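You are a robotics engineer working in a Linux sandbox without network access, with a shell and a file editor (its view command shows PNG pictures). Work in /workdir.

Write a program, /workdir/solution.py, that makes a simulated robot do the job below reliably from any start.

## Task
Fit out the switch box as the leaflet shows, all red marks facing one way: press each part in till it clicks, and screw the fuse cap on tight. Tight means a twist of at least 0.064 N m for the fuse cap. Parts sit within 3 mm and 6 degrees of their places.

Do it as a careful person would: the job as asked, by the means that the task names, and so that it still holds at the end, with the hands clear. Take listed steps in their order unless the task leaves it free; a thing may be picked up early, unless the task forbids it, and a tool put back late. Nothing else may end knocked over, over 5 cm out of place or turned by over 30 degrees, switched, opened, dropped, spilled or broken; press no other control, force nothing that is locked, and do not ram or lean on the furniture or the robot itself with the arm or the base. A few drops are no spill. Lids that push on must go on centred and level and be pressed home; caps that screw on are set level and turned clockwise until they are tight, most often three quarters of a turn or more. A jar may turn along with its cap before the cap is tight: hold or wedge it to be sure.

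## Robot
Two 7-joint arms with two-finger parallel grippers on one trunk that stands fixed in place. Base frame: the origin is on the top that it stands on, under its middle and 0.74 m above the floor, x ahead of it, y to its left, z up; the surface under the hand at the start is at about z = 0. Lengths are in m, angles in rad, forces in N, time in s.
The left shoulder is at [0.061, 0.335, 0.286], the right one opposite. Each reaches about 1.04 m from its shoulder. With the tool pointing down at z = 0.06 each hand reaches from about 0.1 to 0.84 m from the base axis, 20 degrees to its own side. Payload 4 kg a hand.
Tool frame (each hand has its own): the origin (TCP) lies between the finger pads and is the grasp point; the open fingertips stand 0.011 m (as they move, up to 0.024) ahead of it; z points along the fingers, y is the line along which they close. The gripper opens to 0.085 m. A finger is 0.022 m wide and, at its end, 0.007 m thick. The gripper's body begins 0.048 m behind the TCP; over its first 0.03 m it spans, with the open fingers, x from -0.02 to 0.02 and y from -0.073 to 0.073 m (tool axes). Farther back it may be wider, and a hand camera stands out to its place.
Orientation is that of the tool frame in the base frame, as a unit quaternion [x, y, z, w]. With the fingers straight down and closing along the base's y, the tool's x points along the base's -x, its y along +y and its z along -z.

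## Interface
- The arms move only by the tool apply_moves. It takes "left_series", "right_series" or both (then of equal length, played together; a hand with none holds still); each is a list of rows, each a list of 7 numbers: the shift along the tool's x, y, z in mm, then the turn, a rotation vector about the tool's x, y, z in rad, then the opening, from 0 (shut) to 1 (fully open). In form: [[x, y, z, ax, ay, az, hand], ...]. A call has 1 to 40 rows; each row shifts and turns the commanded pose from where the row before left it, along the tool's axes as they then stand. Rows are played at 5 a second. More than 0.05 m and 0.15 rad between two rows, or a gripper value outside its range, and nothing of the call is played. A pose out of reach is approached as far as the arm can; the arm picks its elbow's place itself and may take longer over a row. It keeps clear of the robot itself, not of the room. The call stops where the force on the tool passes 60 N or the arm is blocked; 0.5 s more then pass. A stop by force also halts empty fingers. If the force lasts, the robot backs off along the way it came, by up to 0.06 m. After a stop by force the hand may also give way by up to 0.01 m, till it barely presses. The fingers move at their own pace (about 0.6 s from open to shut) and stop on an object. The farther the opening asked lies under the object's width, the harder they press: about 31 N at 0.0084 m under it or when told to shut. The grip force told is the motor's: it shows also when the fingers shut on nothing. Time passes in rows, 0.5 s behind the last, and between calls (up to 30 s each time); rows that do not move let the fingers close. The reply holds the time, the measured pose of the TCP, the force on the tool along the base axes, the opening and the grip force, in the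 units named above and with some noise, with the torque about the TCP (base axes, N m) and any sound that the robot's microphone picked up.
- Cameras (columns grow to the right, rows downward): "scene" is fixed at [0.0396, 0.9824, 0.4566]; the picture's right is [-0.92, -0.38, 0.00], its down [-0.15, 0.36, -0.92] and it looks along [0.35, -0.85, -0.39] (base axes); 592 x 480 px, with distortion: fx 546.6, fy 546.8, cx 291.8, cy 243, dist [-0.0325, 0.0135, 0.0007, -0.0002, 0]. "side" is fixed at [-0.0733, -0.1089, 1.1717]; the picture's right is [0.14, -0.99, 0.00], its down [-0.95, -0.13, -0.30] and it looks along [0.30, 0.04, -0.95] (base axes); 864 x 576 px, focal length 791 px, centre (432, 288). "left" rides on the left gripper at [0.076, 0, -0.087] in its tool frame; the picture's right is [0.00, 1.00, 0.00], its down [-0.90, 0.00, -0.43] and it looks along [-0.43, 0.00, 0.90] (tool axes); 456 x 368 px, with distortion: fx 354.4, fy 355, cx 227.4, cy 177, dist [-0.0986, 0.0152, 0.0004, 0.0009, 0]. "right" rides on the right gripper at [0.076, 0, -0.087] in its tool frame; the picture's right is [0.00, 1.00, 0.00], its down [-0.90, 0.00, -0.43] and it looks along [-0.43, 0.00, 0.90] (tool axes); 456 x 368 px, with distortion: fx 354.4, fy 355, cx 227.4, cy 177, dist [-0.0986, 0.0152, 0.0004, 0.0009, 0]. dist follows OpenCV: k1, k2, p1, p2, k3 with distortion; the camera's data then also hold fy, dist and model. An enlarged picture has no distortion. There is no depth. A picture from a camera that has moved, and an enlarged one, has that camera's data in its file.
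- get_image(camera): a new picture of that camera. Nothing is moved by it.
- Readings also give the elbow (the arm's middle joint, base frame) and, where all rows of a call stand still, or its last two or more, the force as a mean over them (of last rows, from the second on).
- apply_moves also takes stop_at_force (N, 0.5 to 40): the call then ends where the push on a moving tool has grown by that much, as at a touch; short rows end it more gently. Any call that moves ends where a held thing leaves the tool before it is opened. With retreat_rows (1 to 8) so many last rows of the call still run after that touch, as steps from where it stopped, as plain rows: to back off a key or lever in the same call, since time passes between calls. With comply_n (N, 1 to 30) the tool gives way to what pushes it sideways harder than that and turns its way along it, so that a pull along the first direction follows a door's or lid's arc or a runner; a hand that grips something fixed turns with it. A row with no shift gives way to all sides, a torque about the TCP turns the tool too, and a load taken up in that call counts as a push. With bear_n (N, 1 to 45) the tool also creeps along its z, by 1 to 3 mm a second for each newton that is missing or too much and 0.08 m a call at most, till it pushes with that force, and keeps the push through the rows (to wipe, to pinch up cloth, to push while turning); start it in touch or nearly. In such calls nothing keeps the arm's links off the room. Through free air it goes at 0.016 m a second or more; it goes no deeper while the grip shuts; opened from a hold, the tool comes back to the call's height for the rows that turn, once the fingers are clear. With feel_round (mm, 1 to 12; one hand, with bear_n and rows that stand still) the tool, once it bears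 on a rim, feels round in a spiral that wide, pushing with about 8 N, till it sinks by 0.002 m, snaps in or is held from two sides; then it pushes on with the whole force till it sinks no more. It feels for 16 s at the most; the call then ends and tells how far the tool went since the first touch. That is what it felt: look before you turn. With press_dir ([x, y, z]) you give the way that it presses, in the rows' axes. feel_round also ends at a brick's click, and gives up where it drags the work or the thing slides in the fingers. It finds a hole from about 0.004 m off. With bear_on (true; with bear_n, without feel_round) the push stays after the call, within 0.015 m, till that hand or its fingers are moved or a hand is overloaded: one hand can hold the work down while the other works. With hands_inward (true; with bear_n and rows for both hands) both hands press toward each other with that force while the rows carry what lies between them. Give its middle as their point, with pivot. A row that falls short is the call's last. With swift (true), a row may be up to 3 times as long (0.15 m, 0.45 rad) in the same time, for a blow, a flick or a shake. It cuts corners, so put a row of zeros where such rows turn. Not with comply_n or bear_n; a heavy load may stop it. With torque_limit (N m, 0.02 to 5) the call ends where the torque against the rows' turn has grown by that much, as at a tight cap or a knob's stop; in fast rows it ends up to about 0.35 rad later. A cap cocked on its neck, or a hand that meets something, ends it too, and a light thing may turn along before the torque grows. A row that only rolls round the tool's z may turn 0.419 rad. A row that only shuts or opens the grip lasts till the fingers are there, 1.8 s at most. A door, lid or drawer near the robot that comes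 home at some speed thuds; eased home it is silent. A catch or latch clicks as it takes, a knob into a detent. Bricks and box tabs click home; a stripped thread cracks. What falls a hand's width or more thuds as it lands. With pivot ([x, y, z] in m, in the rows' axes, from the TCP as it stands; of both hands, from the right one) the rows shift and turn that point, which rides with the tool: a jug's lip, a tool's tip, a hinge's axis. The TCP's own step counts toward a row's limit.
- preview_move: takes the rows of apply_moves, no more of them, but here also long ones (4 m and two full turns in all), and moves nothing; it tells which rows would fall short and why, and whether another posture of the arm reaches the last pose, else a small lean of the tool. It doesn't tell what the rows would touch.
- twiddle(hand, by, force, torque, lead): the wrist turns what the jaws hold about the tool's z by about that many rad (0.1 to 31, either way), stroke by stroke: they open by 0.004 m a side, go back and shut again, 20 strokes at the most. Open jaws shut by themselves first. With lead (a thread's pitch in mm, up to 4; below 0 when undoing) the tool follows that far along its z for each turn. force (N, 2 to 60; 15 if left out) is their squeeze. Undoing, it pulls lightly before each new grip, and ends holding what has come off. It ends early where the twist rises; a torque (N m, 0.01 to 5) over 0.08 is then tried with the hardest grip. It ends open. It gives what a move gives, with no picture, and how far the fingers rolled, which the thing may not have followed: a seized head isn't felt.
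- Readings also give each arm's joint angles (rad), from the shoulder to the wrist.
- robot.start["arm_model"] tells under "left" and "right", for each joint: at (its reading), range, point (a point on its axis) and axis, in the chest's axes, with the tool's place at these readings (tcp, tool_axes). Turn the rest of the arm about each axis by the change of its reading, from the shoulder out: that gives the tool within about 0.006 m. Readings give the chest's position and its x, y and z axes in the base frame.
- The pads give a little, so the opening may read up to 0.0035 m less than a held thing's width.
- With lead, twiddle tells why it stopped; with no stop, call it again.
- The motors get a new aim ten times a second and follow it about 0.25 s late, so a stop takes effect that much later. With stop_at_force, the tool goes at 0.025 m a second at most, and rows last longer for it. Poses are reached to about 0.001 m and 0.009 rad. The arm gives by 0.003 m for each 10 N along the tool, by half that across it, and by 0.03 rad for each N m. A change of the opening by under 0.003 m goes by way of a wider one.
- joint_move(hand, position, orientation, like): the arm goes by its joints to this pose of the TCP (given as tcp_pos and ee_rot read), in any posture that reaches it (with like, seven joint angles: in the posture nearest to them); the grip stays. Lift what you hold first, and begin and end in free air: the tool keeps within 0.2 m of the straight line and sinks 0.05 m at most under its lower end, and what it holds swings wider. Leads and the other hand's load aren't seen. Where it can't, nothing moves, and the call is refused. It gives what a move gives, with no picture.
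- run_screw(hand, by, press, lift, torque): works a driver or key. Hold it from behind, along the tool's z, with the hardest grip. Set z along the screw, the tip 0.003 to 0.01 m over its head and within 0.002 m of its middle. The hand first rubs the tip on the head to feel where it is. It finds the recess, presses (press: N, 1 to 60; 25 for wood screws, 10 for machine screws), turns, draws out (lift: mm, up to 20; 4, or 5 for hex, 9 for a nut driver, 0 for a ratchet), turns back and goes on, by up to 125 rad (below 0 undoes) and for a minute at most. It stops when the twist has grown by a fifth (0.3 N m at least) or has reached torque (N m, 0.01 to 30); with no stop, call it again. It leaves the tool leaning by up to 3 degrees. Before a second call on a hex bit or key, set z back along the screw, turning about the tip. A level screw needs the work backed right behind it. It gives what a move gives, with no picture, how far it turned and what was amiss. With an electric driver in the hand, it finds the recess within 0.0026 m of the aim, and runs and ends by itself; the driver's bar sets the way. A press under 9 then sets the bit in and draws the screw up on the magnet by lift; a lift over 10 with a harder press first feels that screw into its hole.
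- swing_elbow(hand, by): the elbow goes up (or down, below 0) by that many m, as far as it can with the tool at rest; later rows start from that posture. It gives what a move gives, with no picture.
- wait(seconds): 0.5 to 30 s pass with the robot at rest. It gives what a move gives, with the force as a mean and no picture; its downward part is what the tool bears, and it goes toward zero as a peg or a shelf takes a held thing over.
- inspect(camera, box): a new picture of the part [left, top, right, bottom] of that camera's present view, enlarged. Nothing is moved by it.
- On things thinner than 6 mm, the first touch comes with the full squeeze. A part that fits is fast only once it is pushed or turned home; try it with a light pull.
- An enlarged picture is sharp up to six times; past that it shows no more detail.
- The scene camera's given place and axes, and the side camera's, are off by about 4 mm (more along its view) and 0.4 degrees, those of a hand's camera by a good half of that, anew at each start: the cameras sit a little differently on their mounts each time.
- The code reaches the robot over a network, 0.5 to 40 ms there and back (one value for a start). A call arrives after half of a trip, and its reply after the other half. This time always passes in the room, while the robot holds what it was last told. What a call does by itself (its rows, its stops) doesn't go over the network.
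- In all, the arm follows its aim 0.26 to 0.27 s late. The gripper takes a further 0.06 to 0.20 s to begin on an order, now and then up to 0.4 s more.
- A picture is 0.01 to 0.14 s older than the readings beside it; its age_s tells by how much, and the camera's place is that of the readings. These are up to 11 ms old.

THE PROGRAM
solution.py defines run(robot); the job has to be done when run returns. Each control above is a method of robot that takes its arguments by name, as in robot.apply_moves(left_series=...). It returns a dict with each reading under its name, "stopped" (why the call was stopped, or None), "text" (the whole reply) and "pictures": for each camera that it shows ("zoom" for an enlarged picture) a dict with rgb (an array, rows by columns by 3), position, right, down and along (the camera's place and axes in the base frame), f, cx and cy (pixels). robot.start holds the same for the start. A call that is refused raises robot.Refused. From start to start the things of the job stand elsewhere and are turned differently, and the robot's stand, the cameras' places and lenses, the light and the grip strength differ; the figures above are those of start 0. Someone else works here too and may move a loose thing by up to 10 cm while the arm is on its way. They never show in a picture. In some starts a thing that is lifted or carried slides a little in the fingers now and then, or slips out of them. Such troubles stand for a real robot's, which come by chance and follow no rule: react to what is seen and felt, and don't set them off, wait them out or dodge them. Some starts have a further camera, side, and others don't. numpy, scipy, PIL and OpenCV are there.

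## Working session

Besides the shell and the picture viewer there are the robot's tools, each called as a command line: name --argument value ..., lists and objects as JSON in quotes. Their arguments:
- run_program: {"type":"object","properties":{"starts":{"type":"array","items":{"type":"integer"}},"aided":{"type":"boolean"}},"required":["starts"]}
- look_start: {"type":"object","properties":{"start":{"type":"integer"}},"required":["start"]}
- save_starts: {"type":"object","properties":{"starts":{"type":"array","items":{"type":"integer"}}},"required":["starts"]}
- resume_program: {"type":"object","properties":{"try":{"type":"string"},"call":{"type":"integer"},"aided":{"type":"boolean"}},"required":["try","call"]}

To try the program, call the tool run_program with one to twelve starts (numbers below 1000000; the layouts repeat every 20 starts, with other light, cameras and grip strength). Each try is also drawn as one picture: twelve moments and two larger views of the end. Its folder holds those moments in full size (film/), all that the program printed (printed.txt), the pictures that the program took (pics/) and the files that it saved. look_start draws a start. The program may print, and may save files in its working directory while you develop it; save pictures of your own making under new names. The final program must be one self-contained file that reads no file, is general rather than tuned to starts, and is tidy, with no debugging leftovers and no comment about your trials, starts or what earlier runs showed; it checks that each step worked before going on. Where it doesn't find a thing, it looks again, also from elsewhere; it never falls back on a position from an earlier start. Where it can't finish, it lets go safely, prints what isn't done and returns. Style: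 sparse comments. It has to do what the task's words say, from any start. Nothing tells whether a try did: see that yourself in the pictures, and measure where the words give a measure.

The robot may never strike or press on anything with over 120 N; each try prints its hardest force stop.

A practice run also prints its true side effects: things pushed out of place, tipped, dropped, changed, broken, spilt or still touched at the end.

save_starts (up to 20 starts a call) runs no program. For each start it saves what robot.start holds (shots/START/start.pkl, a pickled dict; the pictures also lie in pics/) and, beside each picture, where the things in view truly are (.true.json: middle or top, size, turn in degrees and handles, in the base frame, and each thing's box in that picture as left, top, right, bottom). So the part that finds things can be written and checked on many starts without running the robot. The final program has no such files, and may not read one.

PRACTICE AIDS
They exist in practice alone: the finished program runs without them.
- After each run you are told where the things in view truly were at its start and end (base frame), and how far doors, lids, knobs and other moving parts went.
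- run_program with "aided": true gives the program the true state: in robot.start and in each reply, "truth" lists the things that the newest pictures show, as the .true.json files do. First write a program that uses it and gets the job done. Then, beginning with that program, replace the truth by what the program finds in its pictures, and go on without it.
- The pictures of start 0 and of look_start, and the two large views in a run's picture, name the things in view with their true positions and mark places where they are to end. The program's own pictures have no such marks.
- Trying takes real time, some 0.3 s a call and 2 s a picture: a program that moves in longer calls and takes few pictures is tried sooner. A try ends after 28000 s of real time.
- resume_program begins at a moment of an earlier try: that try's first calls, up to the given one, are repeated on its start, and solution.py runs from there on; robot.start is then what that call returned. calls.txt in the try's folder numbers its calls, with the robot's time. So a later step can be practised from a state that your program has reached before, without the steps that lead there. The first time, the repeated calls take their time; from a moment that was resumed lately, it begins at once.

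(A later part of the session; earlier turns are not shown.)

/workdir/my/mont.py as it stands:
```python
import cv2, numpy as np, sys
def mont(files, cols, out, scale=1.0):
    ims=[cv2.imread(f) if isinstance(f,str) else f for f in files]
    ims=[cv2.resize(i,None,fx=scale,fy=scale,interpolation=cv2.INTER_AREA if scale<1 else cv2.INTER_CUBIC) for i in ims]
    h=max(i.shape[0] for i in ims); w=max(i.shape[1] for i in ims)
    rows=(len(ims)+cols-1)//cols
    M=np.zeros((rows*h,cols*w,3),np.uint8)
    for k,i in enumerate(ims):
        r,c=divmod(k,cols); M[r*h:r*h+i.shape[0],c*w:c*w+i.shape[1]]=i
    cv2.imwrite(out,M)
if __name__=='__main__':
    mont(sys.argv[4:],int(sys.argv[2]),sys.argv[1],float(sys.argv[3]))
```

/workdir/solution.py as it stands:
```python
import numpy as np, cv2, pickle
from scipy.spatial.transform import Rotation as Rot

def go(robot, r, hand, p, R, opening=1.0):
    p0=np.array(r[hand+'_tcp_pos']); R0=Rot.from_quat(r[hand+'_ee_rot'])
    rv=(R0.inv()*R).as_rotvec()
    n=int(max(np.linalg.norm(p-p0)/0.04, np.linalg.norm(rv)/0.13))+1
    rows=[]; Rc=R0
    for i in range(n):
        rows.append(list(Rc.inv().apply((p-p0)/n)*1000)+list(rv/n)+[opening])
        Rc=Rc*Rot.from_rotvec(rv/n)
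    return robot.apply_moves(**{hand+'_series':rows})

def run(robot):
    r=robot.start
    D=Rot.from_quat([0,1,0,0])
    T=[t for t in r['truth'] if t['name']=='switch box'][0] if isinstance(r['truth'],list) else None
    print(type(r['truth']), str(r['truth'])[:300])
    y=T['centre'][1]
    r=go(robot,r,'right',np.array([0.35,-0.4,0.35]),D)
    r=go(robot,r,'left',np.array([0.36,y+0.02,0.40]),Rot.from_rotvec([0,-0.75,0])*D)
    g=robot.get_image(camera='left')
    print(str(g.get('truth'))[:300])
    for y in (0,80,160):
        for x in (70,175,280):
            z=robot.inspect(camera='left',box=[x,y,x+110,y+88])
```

View /workdir/my/m1.png

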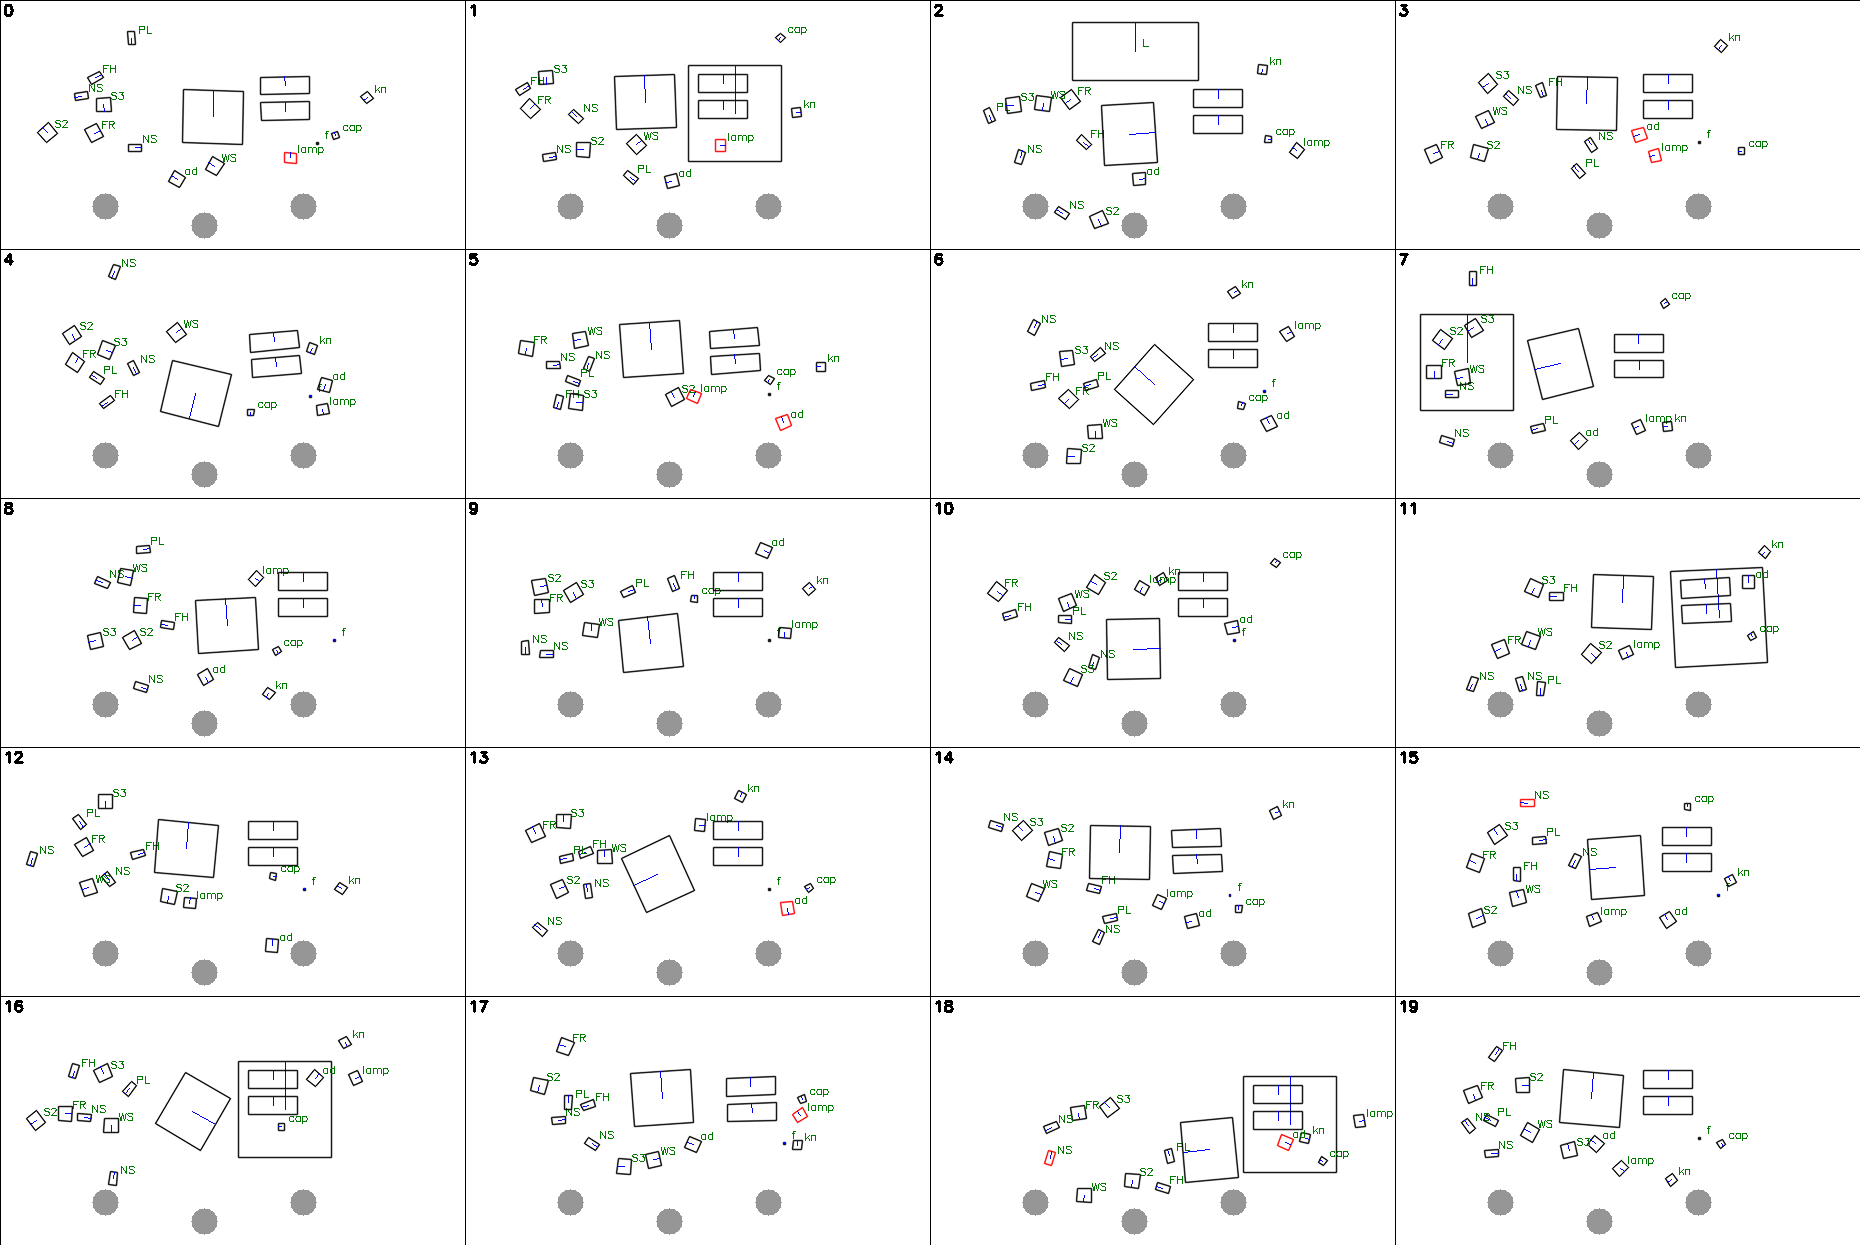

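look_start --start 18

```text
t: 0.0
left_tcp_pos: [0.4591, -0.0278, 0.3625]
left_ee_rot: [0.0, 1.0, 0.0, 0.0]
left_contact_force: [-0.4, 0.9, 0.0]
left_ft_torque: [0.0, 0.0, 0.04]
left_finger_gap: 0.0853
left_grasp_force: 0.1
left_joint angles: [0.834, 0.559, 0.227, 0.925, -0.12, 1.669, 2.487]
left_elbow: [0.2136, 0.1684, 0.642]
right_tcp_pos: [0.4033, -0.6152, 0.3019]
right_ee_rot: [0.0, 1.0, 0.0, 0.0]
right_contact_force: [1.1, -0.3, 0.6]
right_ft_torque: [-0.01, -0.01, 0.03]
right_finger_gap: 0.0852
right_grasp_force: 0.0
right_joint angles: [-0.543, 0.339, 0.22, 1.466, -0.073, 1.344, -2.374]
right_elbow: [0.1785, -0.4043, 0.683]
chest position: [-0.0001, -0.0, 0.2856]
chest axes: [[1.0, 0.0004, 0.0], [-0.0004, 1.0, 0.0], [0.0, 0.0, 1.0]]
pictures: runs/004_start18/pics/000_scene.png, runs/004_start18/pics/000_right.png, runs/004_start18/pics/000_left.png, runs/004_start18/pics/000_side.png
```

```bash
cd /workdir; python3 my/mont.py my/m1.png 2 1 runs/004_start18/pics/000_scene.png runs/004_start18/pics/000_side.png; python3 - <<'E'
import pickle,numpy as np
for s in range(20):
    d=pickle.load(open(f'shots/{s}/start.pkl','rb'))
    p=d['pictures']
    print(s,'side',p['side']['position'].round(2),p['side']['f'],'| scene f',p['scene']['f'], '| L',np.round(d['left_joint angles'],1),'R',np.round(d['right_joint angles'],1), d['arm_model']['left']['point'][0], p['left']['f'],p['left']['cx'],p['right']['cx'])
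E
```

```text
0 side [-0.07 -0.11  1.17] 791.3 | scene f 546.6 | L [ 0.2  0.4 -0.5  1.4  0.2  1.3  2.4] R [ 2.1 -0.5  1.3  1.7  0.5  1.6  2.3] [0.06, 0.33, -0.1283] 354.4 227.4 227.4
1 side [-1.02  2.51  0.62] 791.3 | scene f 627.6 | L [-0.7  0.6 -1.6  1.6  0.6  1.6  2.2] R [-0.1  0.4 -0.8  1.6  0.3  1.3  2.4] [0.06, 0.33, -0.1283] 354.4 227.4 227.4
2 side [-0.78  1.81  1.  ] 791.3 | scene f 510.9 | L [ 0.2  0.4 -0.5  1.5  0.2  1.3  2.4] R [ 0.7  0.4  1.1  1.7 -0.4  1.3 -2.7] [0.06, 0.33, -0.1283] 354.4 227.4 227.4
3 side [-1.25  1.58  0.86] 791.3 | scene f 538.7 | L [ 0.4  0.2 -0.3  1.5  0.1  1.5  2.4] R [-0.8  0.6 -1.5  1.5  0.6  1.5  2.4] [0.06, 0.33, -0.1283] 354.4 227.4 227.4
4 side [ 0.04 -0.16  1.09] 789.9 | scene f 534.4 | L [ 0.2  0.6 -0.5  1.2  0.3  1.4  2.5] R [ 2.1 -0.5  1.3  1.7  0.5  1.6  2.3] [0.06, 0.33, -0.1283] 354.4 227.4 227.4
5 side [-0.55  0.85  0.84] 791.3 | scene f 627.6 | L [-0.5  0.3 -1.2  1.5  0.3  1.5  2.5] R [ 0.1  0.4 -0.6  1.6  0.2  1.2  2.4] [0.06, 0.33, -0.1283] 354.4 227.4 227.4
6 side [-0.04 -0.15  1.11] 662.6 | scene f 513.3 | L [ 0.1  0.4 -0.6  1.5  0.2  1.3  2.4] R [-0.6  0.5 -1.3  1.4  0.5  1.6  2.5] [0.06, 0.33, -0.1283] 354.4 227.4 227.4
7 side [-0.06  0.07  1.12] 591.1 | scene f 627.6 | L [ 0.1  0.2  0.6  1.7 -0.1  1.3 -2.6] R [ 0.9  0.4  0.1  1.3 -0.   1.5  2.3] [0.06, 0.33, -0.1283] 354.4 227.4 227.4
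8 side [-0.   -0.1   1.12] 585.7 | scene f 476.2 | L [ 0.1  0.4 -0.5  1.6  0.2  1.2  2.5] R [ 2.1 -0.5  1.3  1.7  0.5  1.6  2.3] [0.06, 0.33, -0.1283] 354.4 227.4 227.4
9 side [ 0.14 -0.14  1.19] 665.7 | scene f 627.6 | L [ 0.1  0.4 -0.6  1.5  0.2  1.3  2.4] R [-0.6  0.6 -1.1  1.5  0.5  1.4  2.6] [0.06, 0.33, -0.1283] 354.4 227.4 227.4
10 side [ 0.03 -0.    1.21] 791.3 | scene f 607.7 | L [-0.7  0.5 -1.4  1.8  0.5  1.4  2.3] R [ 0.1  0.4 -0.6  1.4  0.2  1.5  2.5] [0.06, 0.33, -0.1283] 354.4 227.4 227.4
11 side [-0.17 -0.13  1.57] 791.3 | scene f 545.3 | L [ 0.4  0.2 -0.3  1.5  0.1  1.4  2.4] R [ 0.5  0.5  1.   1.5 -0.4  1.4 -2.6] [0.06, 0.33, -0.1283] 354.4 227.4 227.4
12 side [-0.28  0.67  1.29] 791.3 | scene f 570.0 | L [-0.7  0.5 -1.2  1.6  0.5  1.3  2.6] R [ 0.6  0.3 -0.1  1.5  0.   1.3  2.4] [0.06, 0.33, -0.1283] 354.4 227.4 227.4
13 side [-0.01  0.06  1.1 ] 791.3 | scene f 627.6 | L [-0.1  0.3 -0.7  1.4  0.2  1.5  2.5] R [-0.   0.3 -0.7  1.4  0.2  1.5  2.5] [0.06, 0.33, -0.1283] 354.4 227.4 227.4
14 side [-0.11  0.09  1.15] 698.8 | scene f 627.6 | L [-0.5  0.7 -1.3  1.5  0.6  1.4  2.3] R [-0.1  0.3 -0.8  1.6  0.3  1.3  2.5] [0.06, 0.33, -0.1283] 354.4 227.4 227.4
15 side [-0.09 -0.02  1.05] 752.2 | scene f 492.4 | L [ 0.1  0.3 -0.5  1.4  0.2  1.4  2.5] R [-0.1  0.3 -0.8  1.5  0.2  1.4  2.5] [0.06, 0.33, -0.1283] 354.4 227.4 227.4
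16 side [-0.04 -0.16  1.24] 752.8 | scene f 627.6 | L [ 0.1  0.4 -0.6  1.4  0.2  1.5  2.5] R [-0.4  0.5 -1.   1.6  0.5  1.3  2.5] [0.06, 0.33, -0.1283] 354.4 227.4 227.4
17 side [-0.2  -0.16  1.4 ] 791.3 | scene f 546.5 | L [ 0.5  0.5 -0.2  1.1  0.1  1.6  2.4] R [-0.8  0.6 -1.5  1.5  0.6  1.6  2.5] [0.06, 0.33, -0.1283] 354.4 227.4 227.4
18 side [-0.21 -0.39  1.15] 658.2 | scene f 502.3 | L [ 0.8  0.6  0.2  0.9 -0.1  1.7  2.5] R [-0.5  0.3  0.2  1.5 -0.1  1.3 -2.4] [0.06, 0.33, -0.1283] 354.4 227.4 227.4
19 side [ 0.03 -0.03  1.1 ] 528.1 | scene f 526.3 | L [ 0.4  0.5  0.9  1.5 -0.4  1.3 -2.7] R [ 0.6  0.3 -0.1  1.5  0.   1.3  2.4] [0.06, 0.33, -0.1283] 354.4 227.4 227.4
```

View /workdir/my/m1.png

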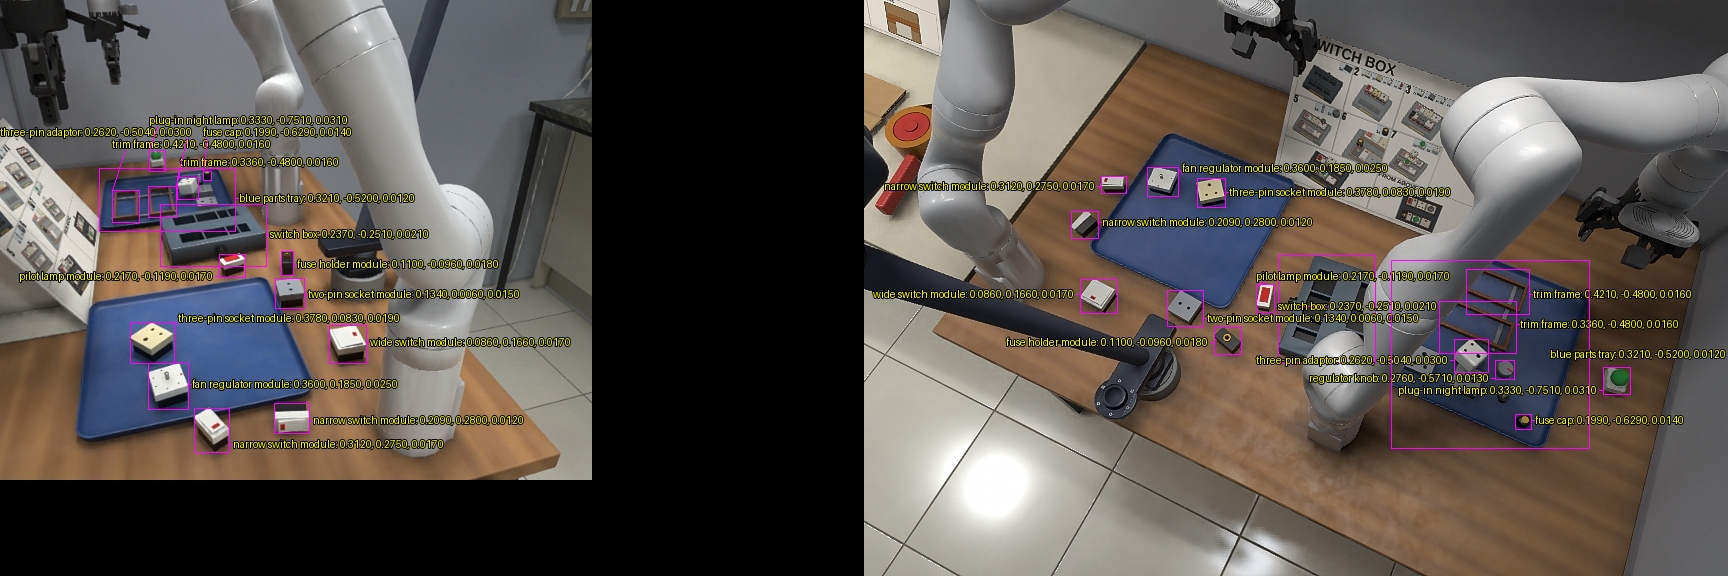

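```bash
cd /workdir; cat > my/explib.py <<'E'
import numpy as np, cv2, pickle, time
from scipy.spatial.transform import Rotation as Rot
DOWN=Rot.from_quat([0,1,0,0])
CAMP=np.array([0.076,0,-0.087]); CAMD=np.array([-0.4312,0,0.9022])
def Rz(a): return Rot.from_rotvec([0,0,a])
class Arm:
    def __init__(s,robot,hand):
        s.robot=robot; s.h=hand; s.r=robot.start; s.open=1.0
    @property
    def p(s): return np.array(s.r[s.h+'_tcp_pos'])
    @property
    def R(s): return Rot.from_quat(s.r[s.h+'_ee_rot'])
    @property
    def q(s): return np.array(s.r[s.h+'_joint angles'])
    @property
    def F(s): return np.array(s.r[s.h+'_contact_force'])
    def rows(s,rows,**k):
        s.r=s.robot.apply_moves(**{s.h+'_series':[[float(v) for v in r] for r in rows]},**k); return s.r
    def go(s,p,R=None,opening=None,step=0.04,**k):
        if R is None: R=s.R
        if opening is not None: s.open=opening
        p=np.array(p,float); p0=s.p; R0=s.R
        rv=(R0.inv()*R).as_rotvec()
        n=int(max(np.linalg.norm(p-p0)/step, np.linalg.norm(rv)/0.13))+1
        rows=[]; Rc=R0
        for i in range(n):
            rows.append(list(Rc.inv().apply((p-p0)/n)*1000)+list(rv/n)+[s.open])
            Rc=Rc*Rot.from_rotvec(rv/n)
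        for i in range(0,n,40): s.rows(rows[i:i+40],**k)
        if s.r['stopped']: print('stopped',s.r['stopped'])
        return s.r
    def zoom(s,target,size):
        c=s.p+s.R.apply(CAMP); d=s.R.inv().apply(np.array(target)-c)
        z=d@CAMD; x=d[1]/z; y=d@np.array([-0.9022,0,-0.4312])/z
        k=1-0.0986*(x*x+y*y)
        u=227.4+354.4*x*k; v=177+355*y*k; w=size/z*354/2
        box=[max(0,u-w*1.22),max(0,v-w),min(456,u+w*1.22),min(368,v+w)]
        return s.robot.inspect(camera=s.h,box=[int(round(b)) for b in box])['pictures']['zoom']
    def view(s,target,R,dist):
        return s.go(np.array(target)-R.apply(CAMD*dist+CAMP),R)
E
cat > my/exp1.py <<'E'
def run(robot):
    T=robot.start['truth']
    L=Arm(robot,'left'); Rr=Arm(robot,'right')
    data=[]
    t0=time.time()
    for A,side in ((L,1),(Rr,-1)):
        for t in T:
            c=np.array(t['centre'])
            if (c[1]>0)!=(side>0) or c[0]>0.6 or 'tray' in t['name']: continue
            big=t['name'] in('switch box','trim frame')
            size={'switch box':0.22,'trim frame':0.15,'cartridge fuse':0.05,'fuse cap':0.04,'regulator knob':0.045}.get(t['name'],0.075)
            for yaw,tilt in ((0,-0.44),(0,0.45),(1.2*side,0.3),(-1.0*side,0.2)):
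                R=Rz(yaw)*Rot.from_rotvec([0,-tilt,0])*DOWN
                if tilt<0 and c[0]>0.40: R=Rot.from_rotvec([0,0.1,0])*DOWN
                A.view(c,R,0.30 if big else 0.22)
                robot.wait(seconds=0.5)
                data.append((t,A.h,A.zoom(c,size)))
                print(t['name'],yaw,tilt,A.q.round(2),round(time.time()-t0,1))
        A.go([0.3,0.35*side,0.3],DOWN)
    pickle.dump(data,open('data.pkl','wb'))
E
cat my/explib.py my/exp1.py > solution.py
```

```text
(no output)
```

run_program --starts '[4]' --aided true

```text
start 4: the program crashed; ended at 192 s after 160 calls; force stops 0; side effects: none; picture: runs/005_start4/film.png
truly, at the start (base frame, m): cartridge fuse middle [0.258, -0.355, 0.02], turned -85.0 degrees; switch box middle [0.269, 0.028, 0.021], turned 76.0 degrees; pilot lamp module middle [0.32, 0.357, 0.021], turned -32.0 degrees; narrow switch module middle [0.354, 0.235, 0.021], turned 116.0 degrees; three-pin socket module middle [0.413, 0.326, 0.019], turned 157.0 degrees; fan regulator module middle [0.371, 0.43, 0.025], turned -125.0 degrees; fuse holder module middle [0.24, 0.323, 0.022], turned 38.0 degrees; narrow switch module middle [0.674, 0.299, 0.017], turned 68.0 degrees; two-pin socket module middle [0.464, 0.44, 0.019], turned 124.0 degrees; wide switch module middle [0.471, 0.092, 0.017], turned -142.0 degrees; trim frame middle [0.358, -0.241, 0.016], turned -85.0 degrees; trim frame middle [0.443, -0.234, 0.016], turned -85.0 degrees; regulator knob middle [0.419, -0.36, 0.013], turned 71.0 degrees; fuse cap middle [0.205, -0.156, 0.014], turned 88.0 degrees; three-pin adaptor middle [0.297, -0.404, 0.028], turned 74.0 degrees; plug-in night lamp middle [0.216, -0.396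, 0.035], turned 99.0 degrees
truly, at the end (base frame, m): cartridge fuse middle [0.258, -0.355, 0.02], turned -85.0 degrees; switch box middle [0.269, 0.028, 0.021], turned 76.0 degrees; pilot lamp module middle [0.32, 0.357, 0.021], turned -32.0 degrees; narrow switch module middle [0.354, 0.235, 0.021], turned 116.0 degrees; three-pin socket module middle [0.413, 0.326, 0.019], turned 157.0 degrees; fan regulator module middle [0.371, 0.43, 0.025], turned -125.0 degrees; fuse holder module middle [0.24, 0.323, 0.022], turned 38.0 degrees; narrow switch module middle [0.674, 0.299, 0.017], turned 68.0 degrees; two-pin socket module middle [0.464, 0.44, 0.019], turned 124.0 degrees; wide switch module middle [0.471, 0.092, 0.017], turned -142.0 degrees; trim frame middle [0.358, -0.241, 0.016], turned -85.0 degrees; trim frame middle [0.443, -0.234, 0.016], turned -85.0 degrees; regulator knob middle [0.419, -0.36, 0.013], turned 71.0 degrees; fuse cap middle [0.205, -0.156, 0.014], turned 88.0 degrees; three-pin adaptor middle [0.297, -0.404, 0.028], turned 74.0 degrees; plug-in night lamp middle [0.216, -0.396, 0.035], turned 99.0 degrees
52  2.53  0.85  0.88  0.81] 168.3
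trim frame 0 -0.44 [-0.52  1.07 -1.54  1.61  0.68  1.73  2.05] 172.8
trim frame 0 0.45 [-0.83  0.55 -1.95  2.53  0.97  0.98  1.36] 177.1
trim frame -1.2 0.3 [ 0.15  0.5  -1.    2.    0.68  1.19  0.44] 181.7
stopped stopped in row 13 (right hand): the arm was blocked (upper arm on something outside); the commanded pose is now the measured one
trim frame 1.0 0.2 [-0.98  0.64 -1.89  2.4   0.95  1.02  1.94] 187.9
trim frame 0 -0.44 [-0.6   0.8  -1.46  1.81  0.73  1.38  2.08] 191.1
trim frame 0 0.45 [-0.79  0.29 -1.59  2.53  1.15  0.63  1.42] 194.3
trim frame -1.2 0.3 [ 0.14  0.6  -0.9   1.8   0.75  1.25  0.61] 199.3
stopped stopped in row 14 (right hand): the arm was blocked (upper arm on something outside); the commanded pose is now the measured one
trim frame 1.0 0.2 [-0.91  0.66 -1.61  2.2   0.96  0.97  2.35] 205.0
stopped stopped in row 4 (right hand): the arm was blocked (upper arm on something outside); the commanded pose is now the measured one
regulator knob 0 -0.44 [-0.87  0.68 -1.41  2.1   0.87  1.03  2.38] 209.4
regulator knob 0 0.45 [-1.08  0.53 -1.3   2.53  1.48  0.53  1.74] 212.4
regulator knob -1.2 0.3 [-0.37  0.6  -0.96  2.17  1.01  0.98  0.67] 216.0
stopped stopped in row 11 (right hand): the arm was blocked (upper arm on something outside); the commanded pose is now the measured one
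regulator knob 1.0 0.2 [-0.94  0.62 -1.26  2.34  1.23  0.72  1.9 ] 220.1
fuse cap 0 -0.44 [-0.28  0.88 -1.28  2.09  0.54  1.1   1.83] 223.2
fuse cap 0 0.45 [ 0.1   0.6  -1.5   2.53  1.03  0.89  0.75] 226.7
fuse cap -1.2 0.3 [ 0.55  0.59 -1.    2.19  0.71  1.05 -0.09] 230.5
fuse cap 1.0 0.2 [ 0.24  0.61 -1.5   2.53  1.07  1.02  0.61] 234.4
Traceback (most recent call last):
  File "solution.py", line 57, in run
    data.append((t,A.h,A.zoom(c,size)))
                       ~~~~~~^^^^^^^^
  File "solution.py", line 38, in zoom
    return s.robot.inspect(camera=s.h,box=[int(round(b)) for b in box])['pictures']['zoom']
           ~~~~~~~~~~~~~~~^^^^^^^^^^^^^^^^^^^^^^^^^^^^^^^^^^^^^^^^^^^^^
Refused: -13 is not a number from 0 to 456
```

```bash
cd /workdir; head -45 runs/005_start4/printed.txt | cut -c1-170; ls runs/005_start4/pics/*zoom.png | wc -l; python3 my/mont.py my/m1.png 4 0.95 $(ls runs/005_start4/pics/*zoom.png | sed -n '5,20p')
```

```text
switch box 0 -0.44 [ 0.29  0.61 -0.63  1.57  0.01  1.35  2.25] 4.0
switch box 0 0.45 [ 1.51  0.29 -0.29  2.2   0.69  0.9   0.84] 8.5
switch box 1.2 0.3 [ 1.25  0.6  -0.05  1.51  0.21  1.29  0.56] 12.8
switch box -1.0 0.2 [-0.48  0.41 -1.74  2.33  0.66  0.78  2.46] 20.2
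pilot lamp module 0 -0.44 [-0.73  0.84 -1.08  1.86  0.59  1.36  2.51] 24.3
pilot lamp module 0 0.45 [-1.27  0.52 -1.5   2.53  0.99  0.67  2.13] 28.4
pilot lamp module 1.2 0.3 [-1.2   0.53 -1.51  2.53  1.02  0.71  1.91] 31.0
pilot lamp module -1.0 0.2 [-1.39  1.25 -1.94  2.4   1.1   1.36  3.07] 35.6
narrow switch module 0 -0.44 [-0.46  1.05 -1.28  1.7   0.68  1.49  2.13] 39.8
narrow switch module 0 0.45 [-0.53  0.63 -1.49  2.53  1.28  0.88  1.22] 44.0
narrow switch module 1.2 0.3 [ 0.01  0.62 -1.04  2.14  0.9   1.09  0.31] 48.1
narrow switch module -1.0 0.2 [-0.92  1.05 -1.78  2.39  1.16  1.15  2.65] 54.5
three-pin socket module 0 -0.44 [-0.81  0.93 -1.43  1.97  0.92  1.29  2.15] 57.8
three-pin socket module 0 0.45 [-0.98  0.71 -1.5   2.53  1.47  0.83  1.54] 61.7
three-pin socket module 1.2 0.3 [-0.35  0.68 -1.12  2.14  1.04  1.11  0.53] 65.3
three-pin socket module -1.0 0.2 [-1.14  1.23 -1.78  2.19  1.19  1.32  3.06] 71.3
fan regulator module 0 -0.44 [-0.86  1.09 -1.32  1.64  0.83  1.68  2.5 ] 75.2
fan regulator module 0 0.45 [-1.59  0.65 -1.51  2.53  1.29  0.62  2.22] 79.7
fan regulator module 1.2 0.3 [-0.75  0.54 -1.18  2.34  1.08  0.94  0.74] 84.0
fan regulator module -1.0 0.2 [-1.2   1.71 -2.32  2.19  1.24  2.05  3.06] 91.1
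fuse holder module 0 -0.44 [-0.82  1.21 -1.65  2.11  0.8   1.58  1.87] 95.3
fuse holder module 0 0.45 [-0.95  1.02 -1.91  2.53  0.94  1.3   1.56] 98.9
fuse holder module 1.2 0.3 [-1.1   0.51 -1.55  2.53  0.73  0.79  2.06] 102.4
fuse holder module -1.0 0.2 [-1.14  0.46 -1.53  2.53  0.68  0.76  2.2 ] 105.8
two-pin socket module 0 -0.44 [-0.93  0.87 -1.18  1.76  0.82  1.25  2.63] 109.5
two-pin socket module 0 0.45 [-1.31  0.58 -1.1   2.48  1.82  0.35  1.79] 113.1
two-pin socket module 1.2 0.3 [-0.61  0.64 -0.97  2.08  1.07  0.97  0.92] 117.4
two-pin socket module -1.0 0.2 [-1.06  1.73 -2.24  1.98  1.47  2.05  3.06] 124.3
wide switch module 0 -0.44 [-0.14  1.3  -1.66  1.57  1.2   1.67  1.68] 129.0
wide switch module 0 0.45 [-0.02  1.12 -1.53  2.22  1.6   1.53  0.94] 133.0
wide switch module 1.2 0.3 [ 0.19  1.16 -1.36  1.51  1.24  1.69  0.32] 137.5
wide switch module -1.0 0.2 [-0.37  1.36 -1.81  1.96  1.41  1.54  2.52] 143.5
stopped stopped in row 6 (right hand): the arm was blocked (upper arm on something outside); the commanded pose is now the measured one
cartridge fuse 0 -0.44 [ 2.16 -0.66  1.58  2.    0.55  1.42  2.33] 151.3
stopped stopped in row 3 (right hand): the arm was blocked; the commanded pose is now the measured one
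cartridge fuse 0 0.45 [ 1.82 -0.57  1.28  2.35  0.64  1.1   2.21] 154.5
cartridge fuse -1.2 0.3 [-0.73  0.4  -1.51  2.53  0.86  0.89  0.76] 165.7
cartridge fuse 1.0 0.2 [-0.75  0.4  -1.52  2.53  0.85  0.88  0.81] 168.3
trim frame 0 -0.44 [-0.52  1.07 -1.54  1.61  0.68  1.73  2.05] 172.8
trim frame 0 0.45 [-0.83  0.55 -1.95  2.53  0.97  0.98  1.36] 177.1
trim frame -1.2 0.3 [ 0.15  0.5  -1.    2.    0.68  1.19  0.44] 181.7
stopped stopped in row 13 (right hand): the arm was blocked (upper arm on something outside); the commanded pose is now the measured one
trim frame 1.0 0.2 [-0.98  0.64 -1.89  2.4   0.95  1.02  1.94] 187.9
trim frame 0 -0.44 [-0.6   0.8  -1.46  1.81  0.73  1.38  2.08] 191.1
trim frame 0 0.45 [-0.79  0.29 -1.59  2.53  1.15  0.63  1.42] 194.3
52
```

View /workdir/my/m1.png

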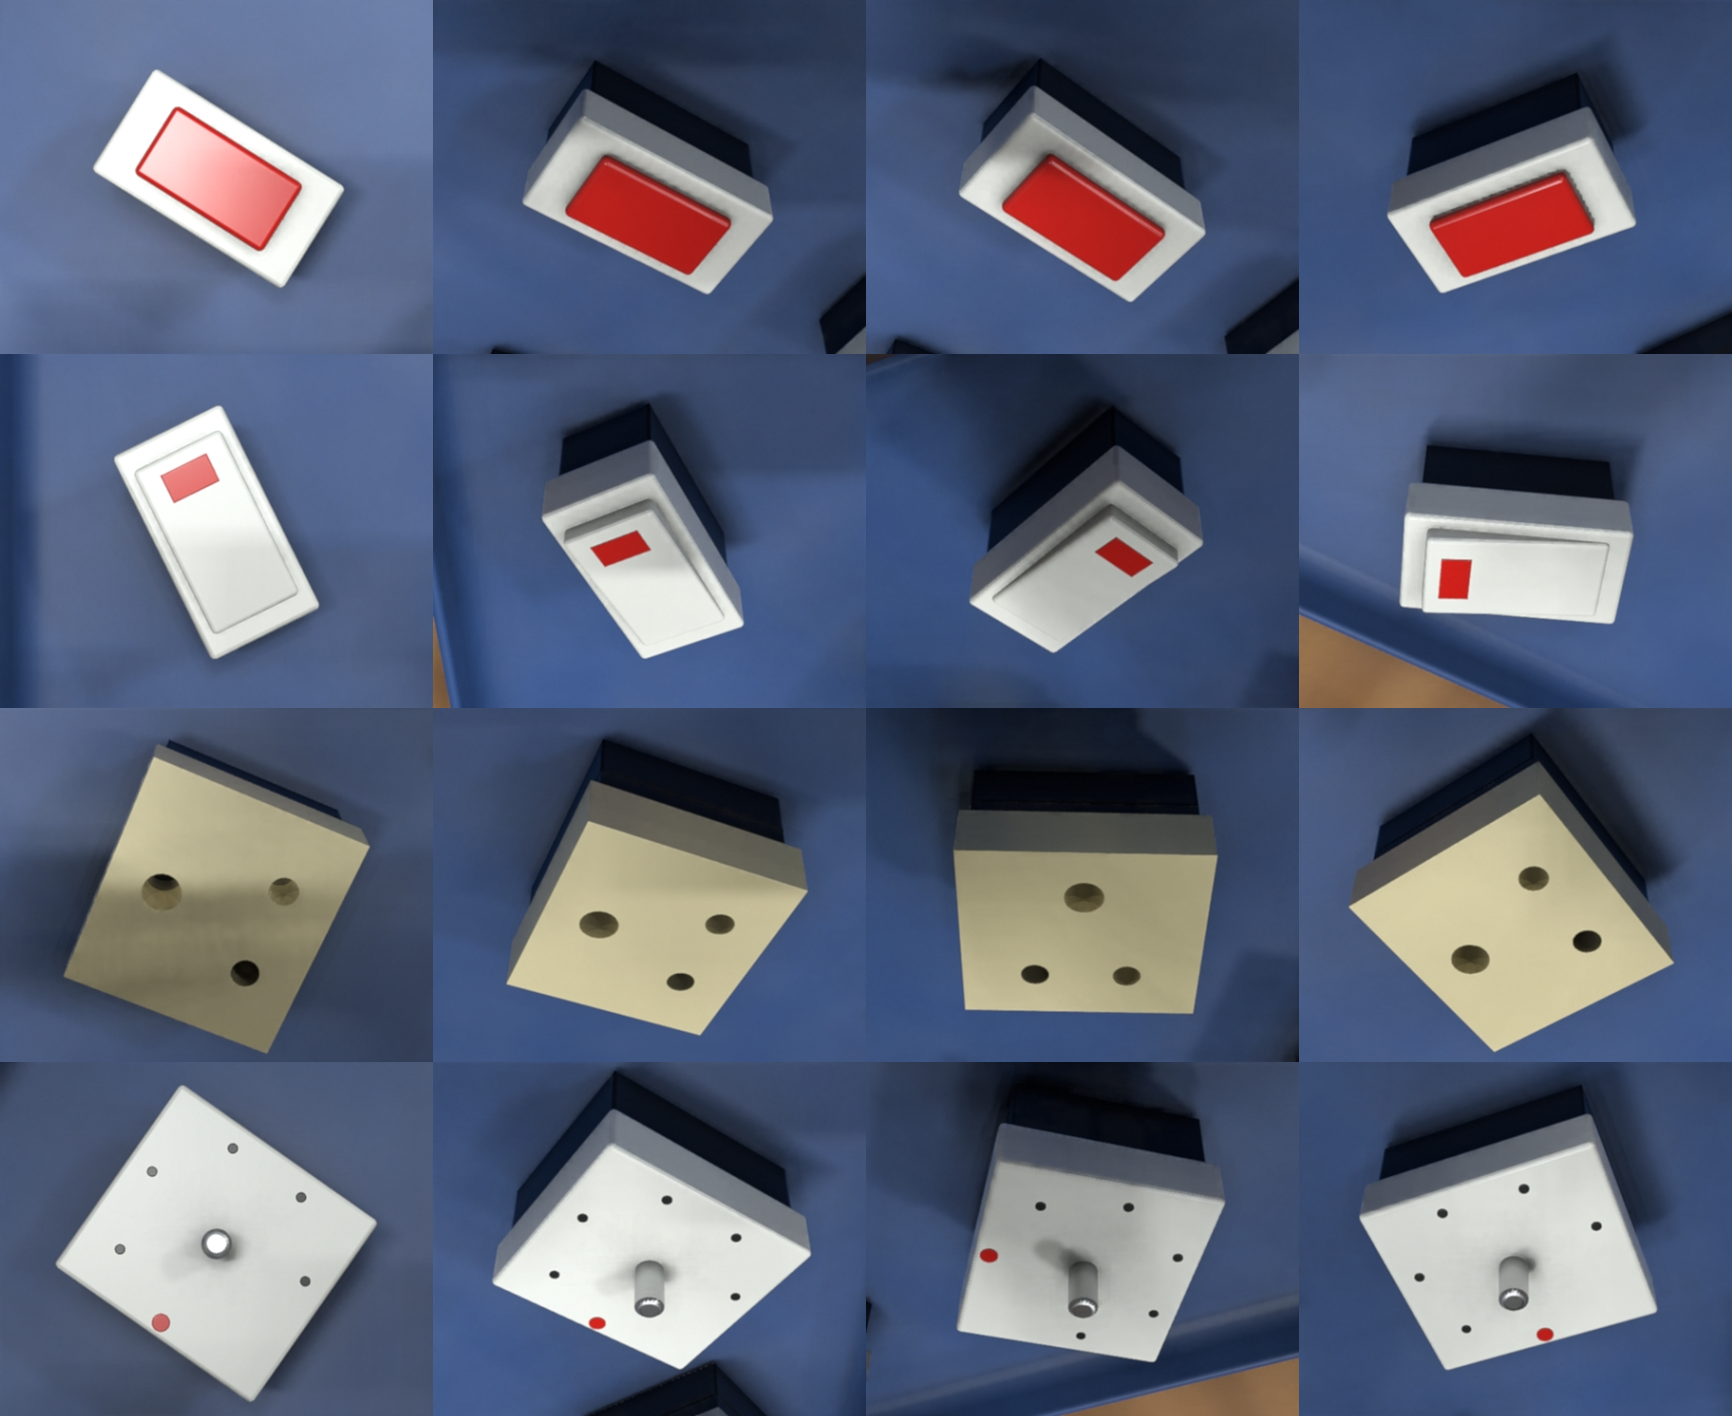

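```bash
cd /workdir; python3 my/mont.py my/m1.png 4 0.9 $(ls runs/005_start4/pics/*zoom.png | sed -n '1,4p;21,24p;26,27p;30,31p;33,36p;37,39p;41p;45,48p')
```

```text
(no output)
```

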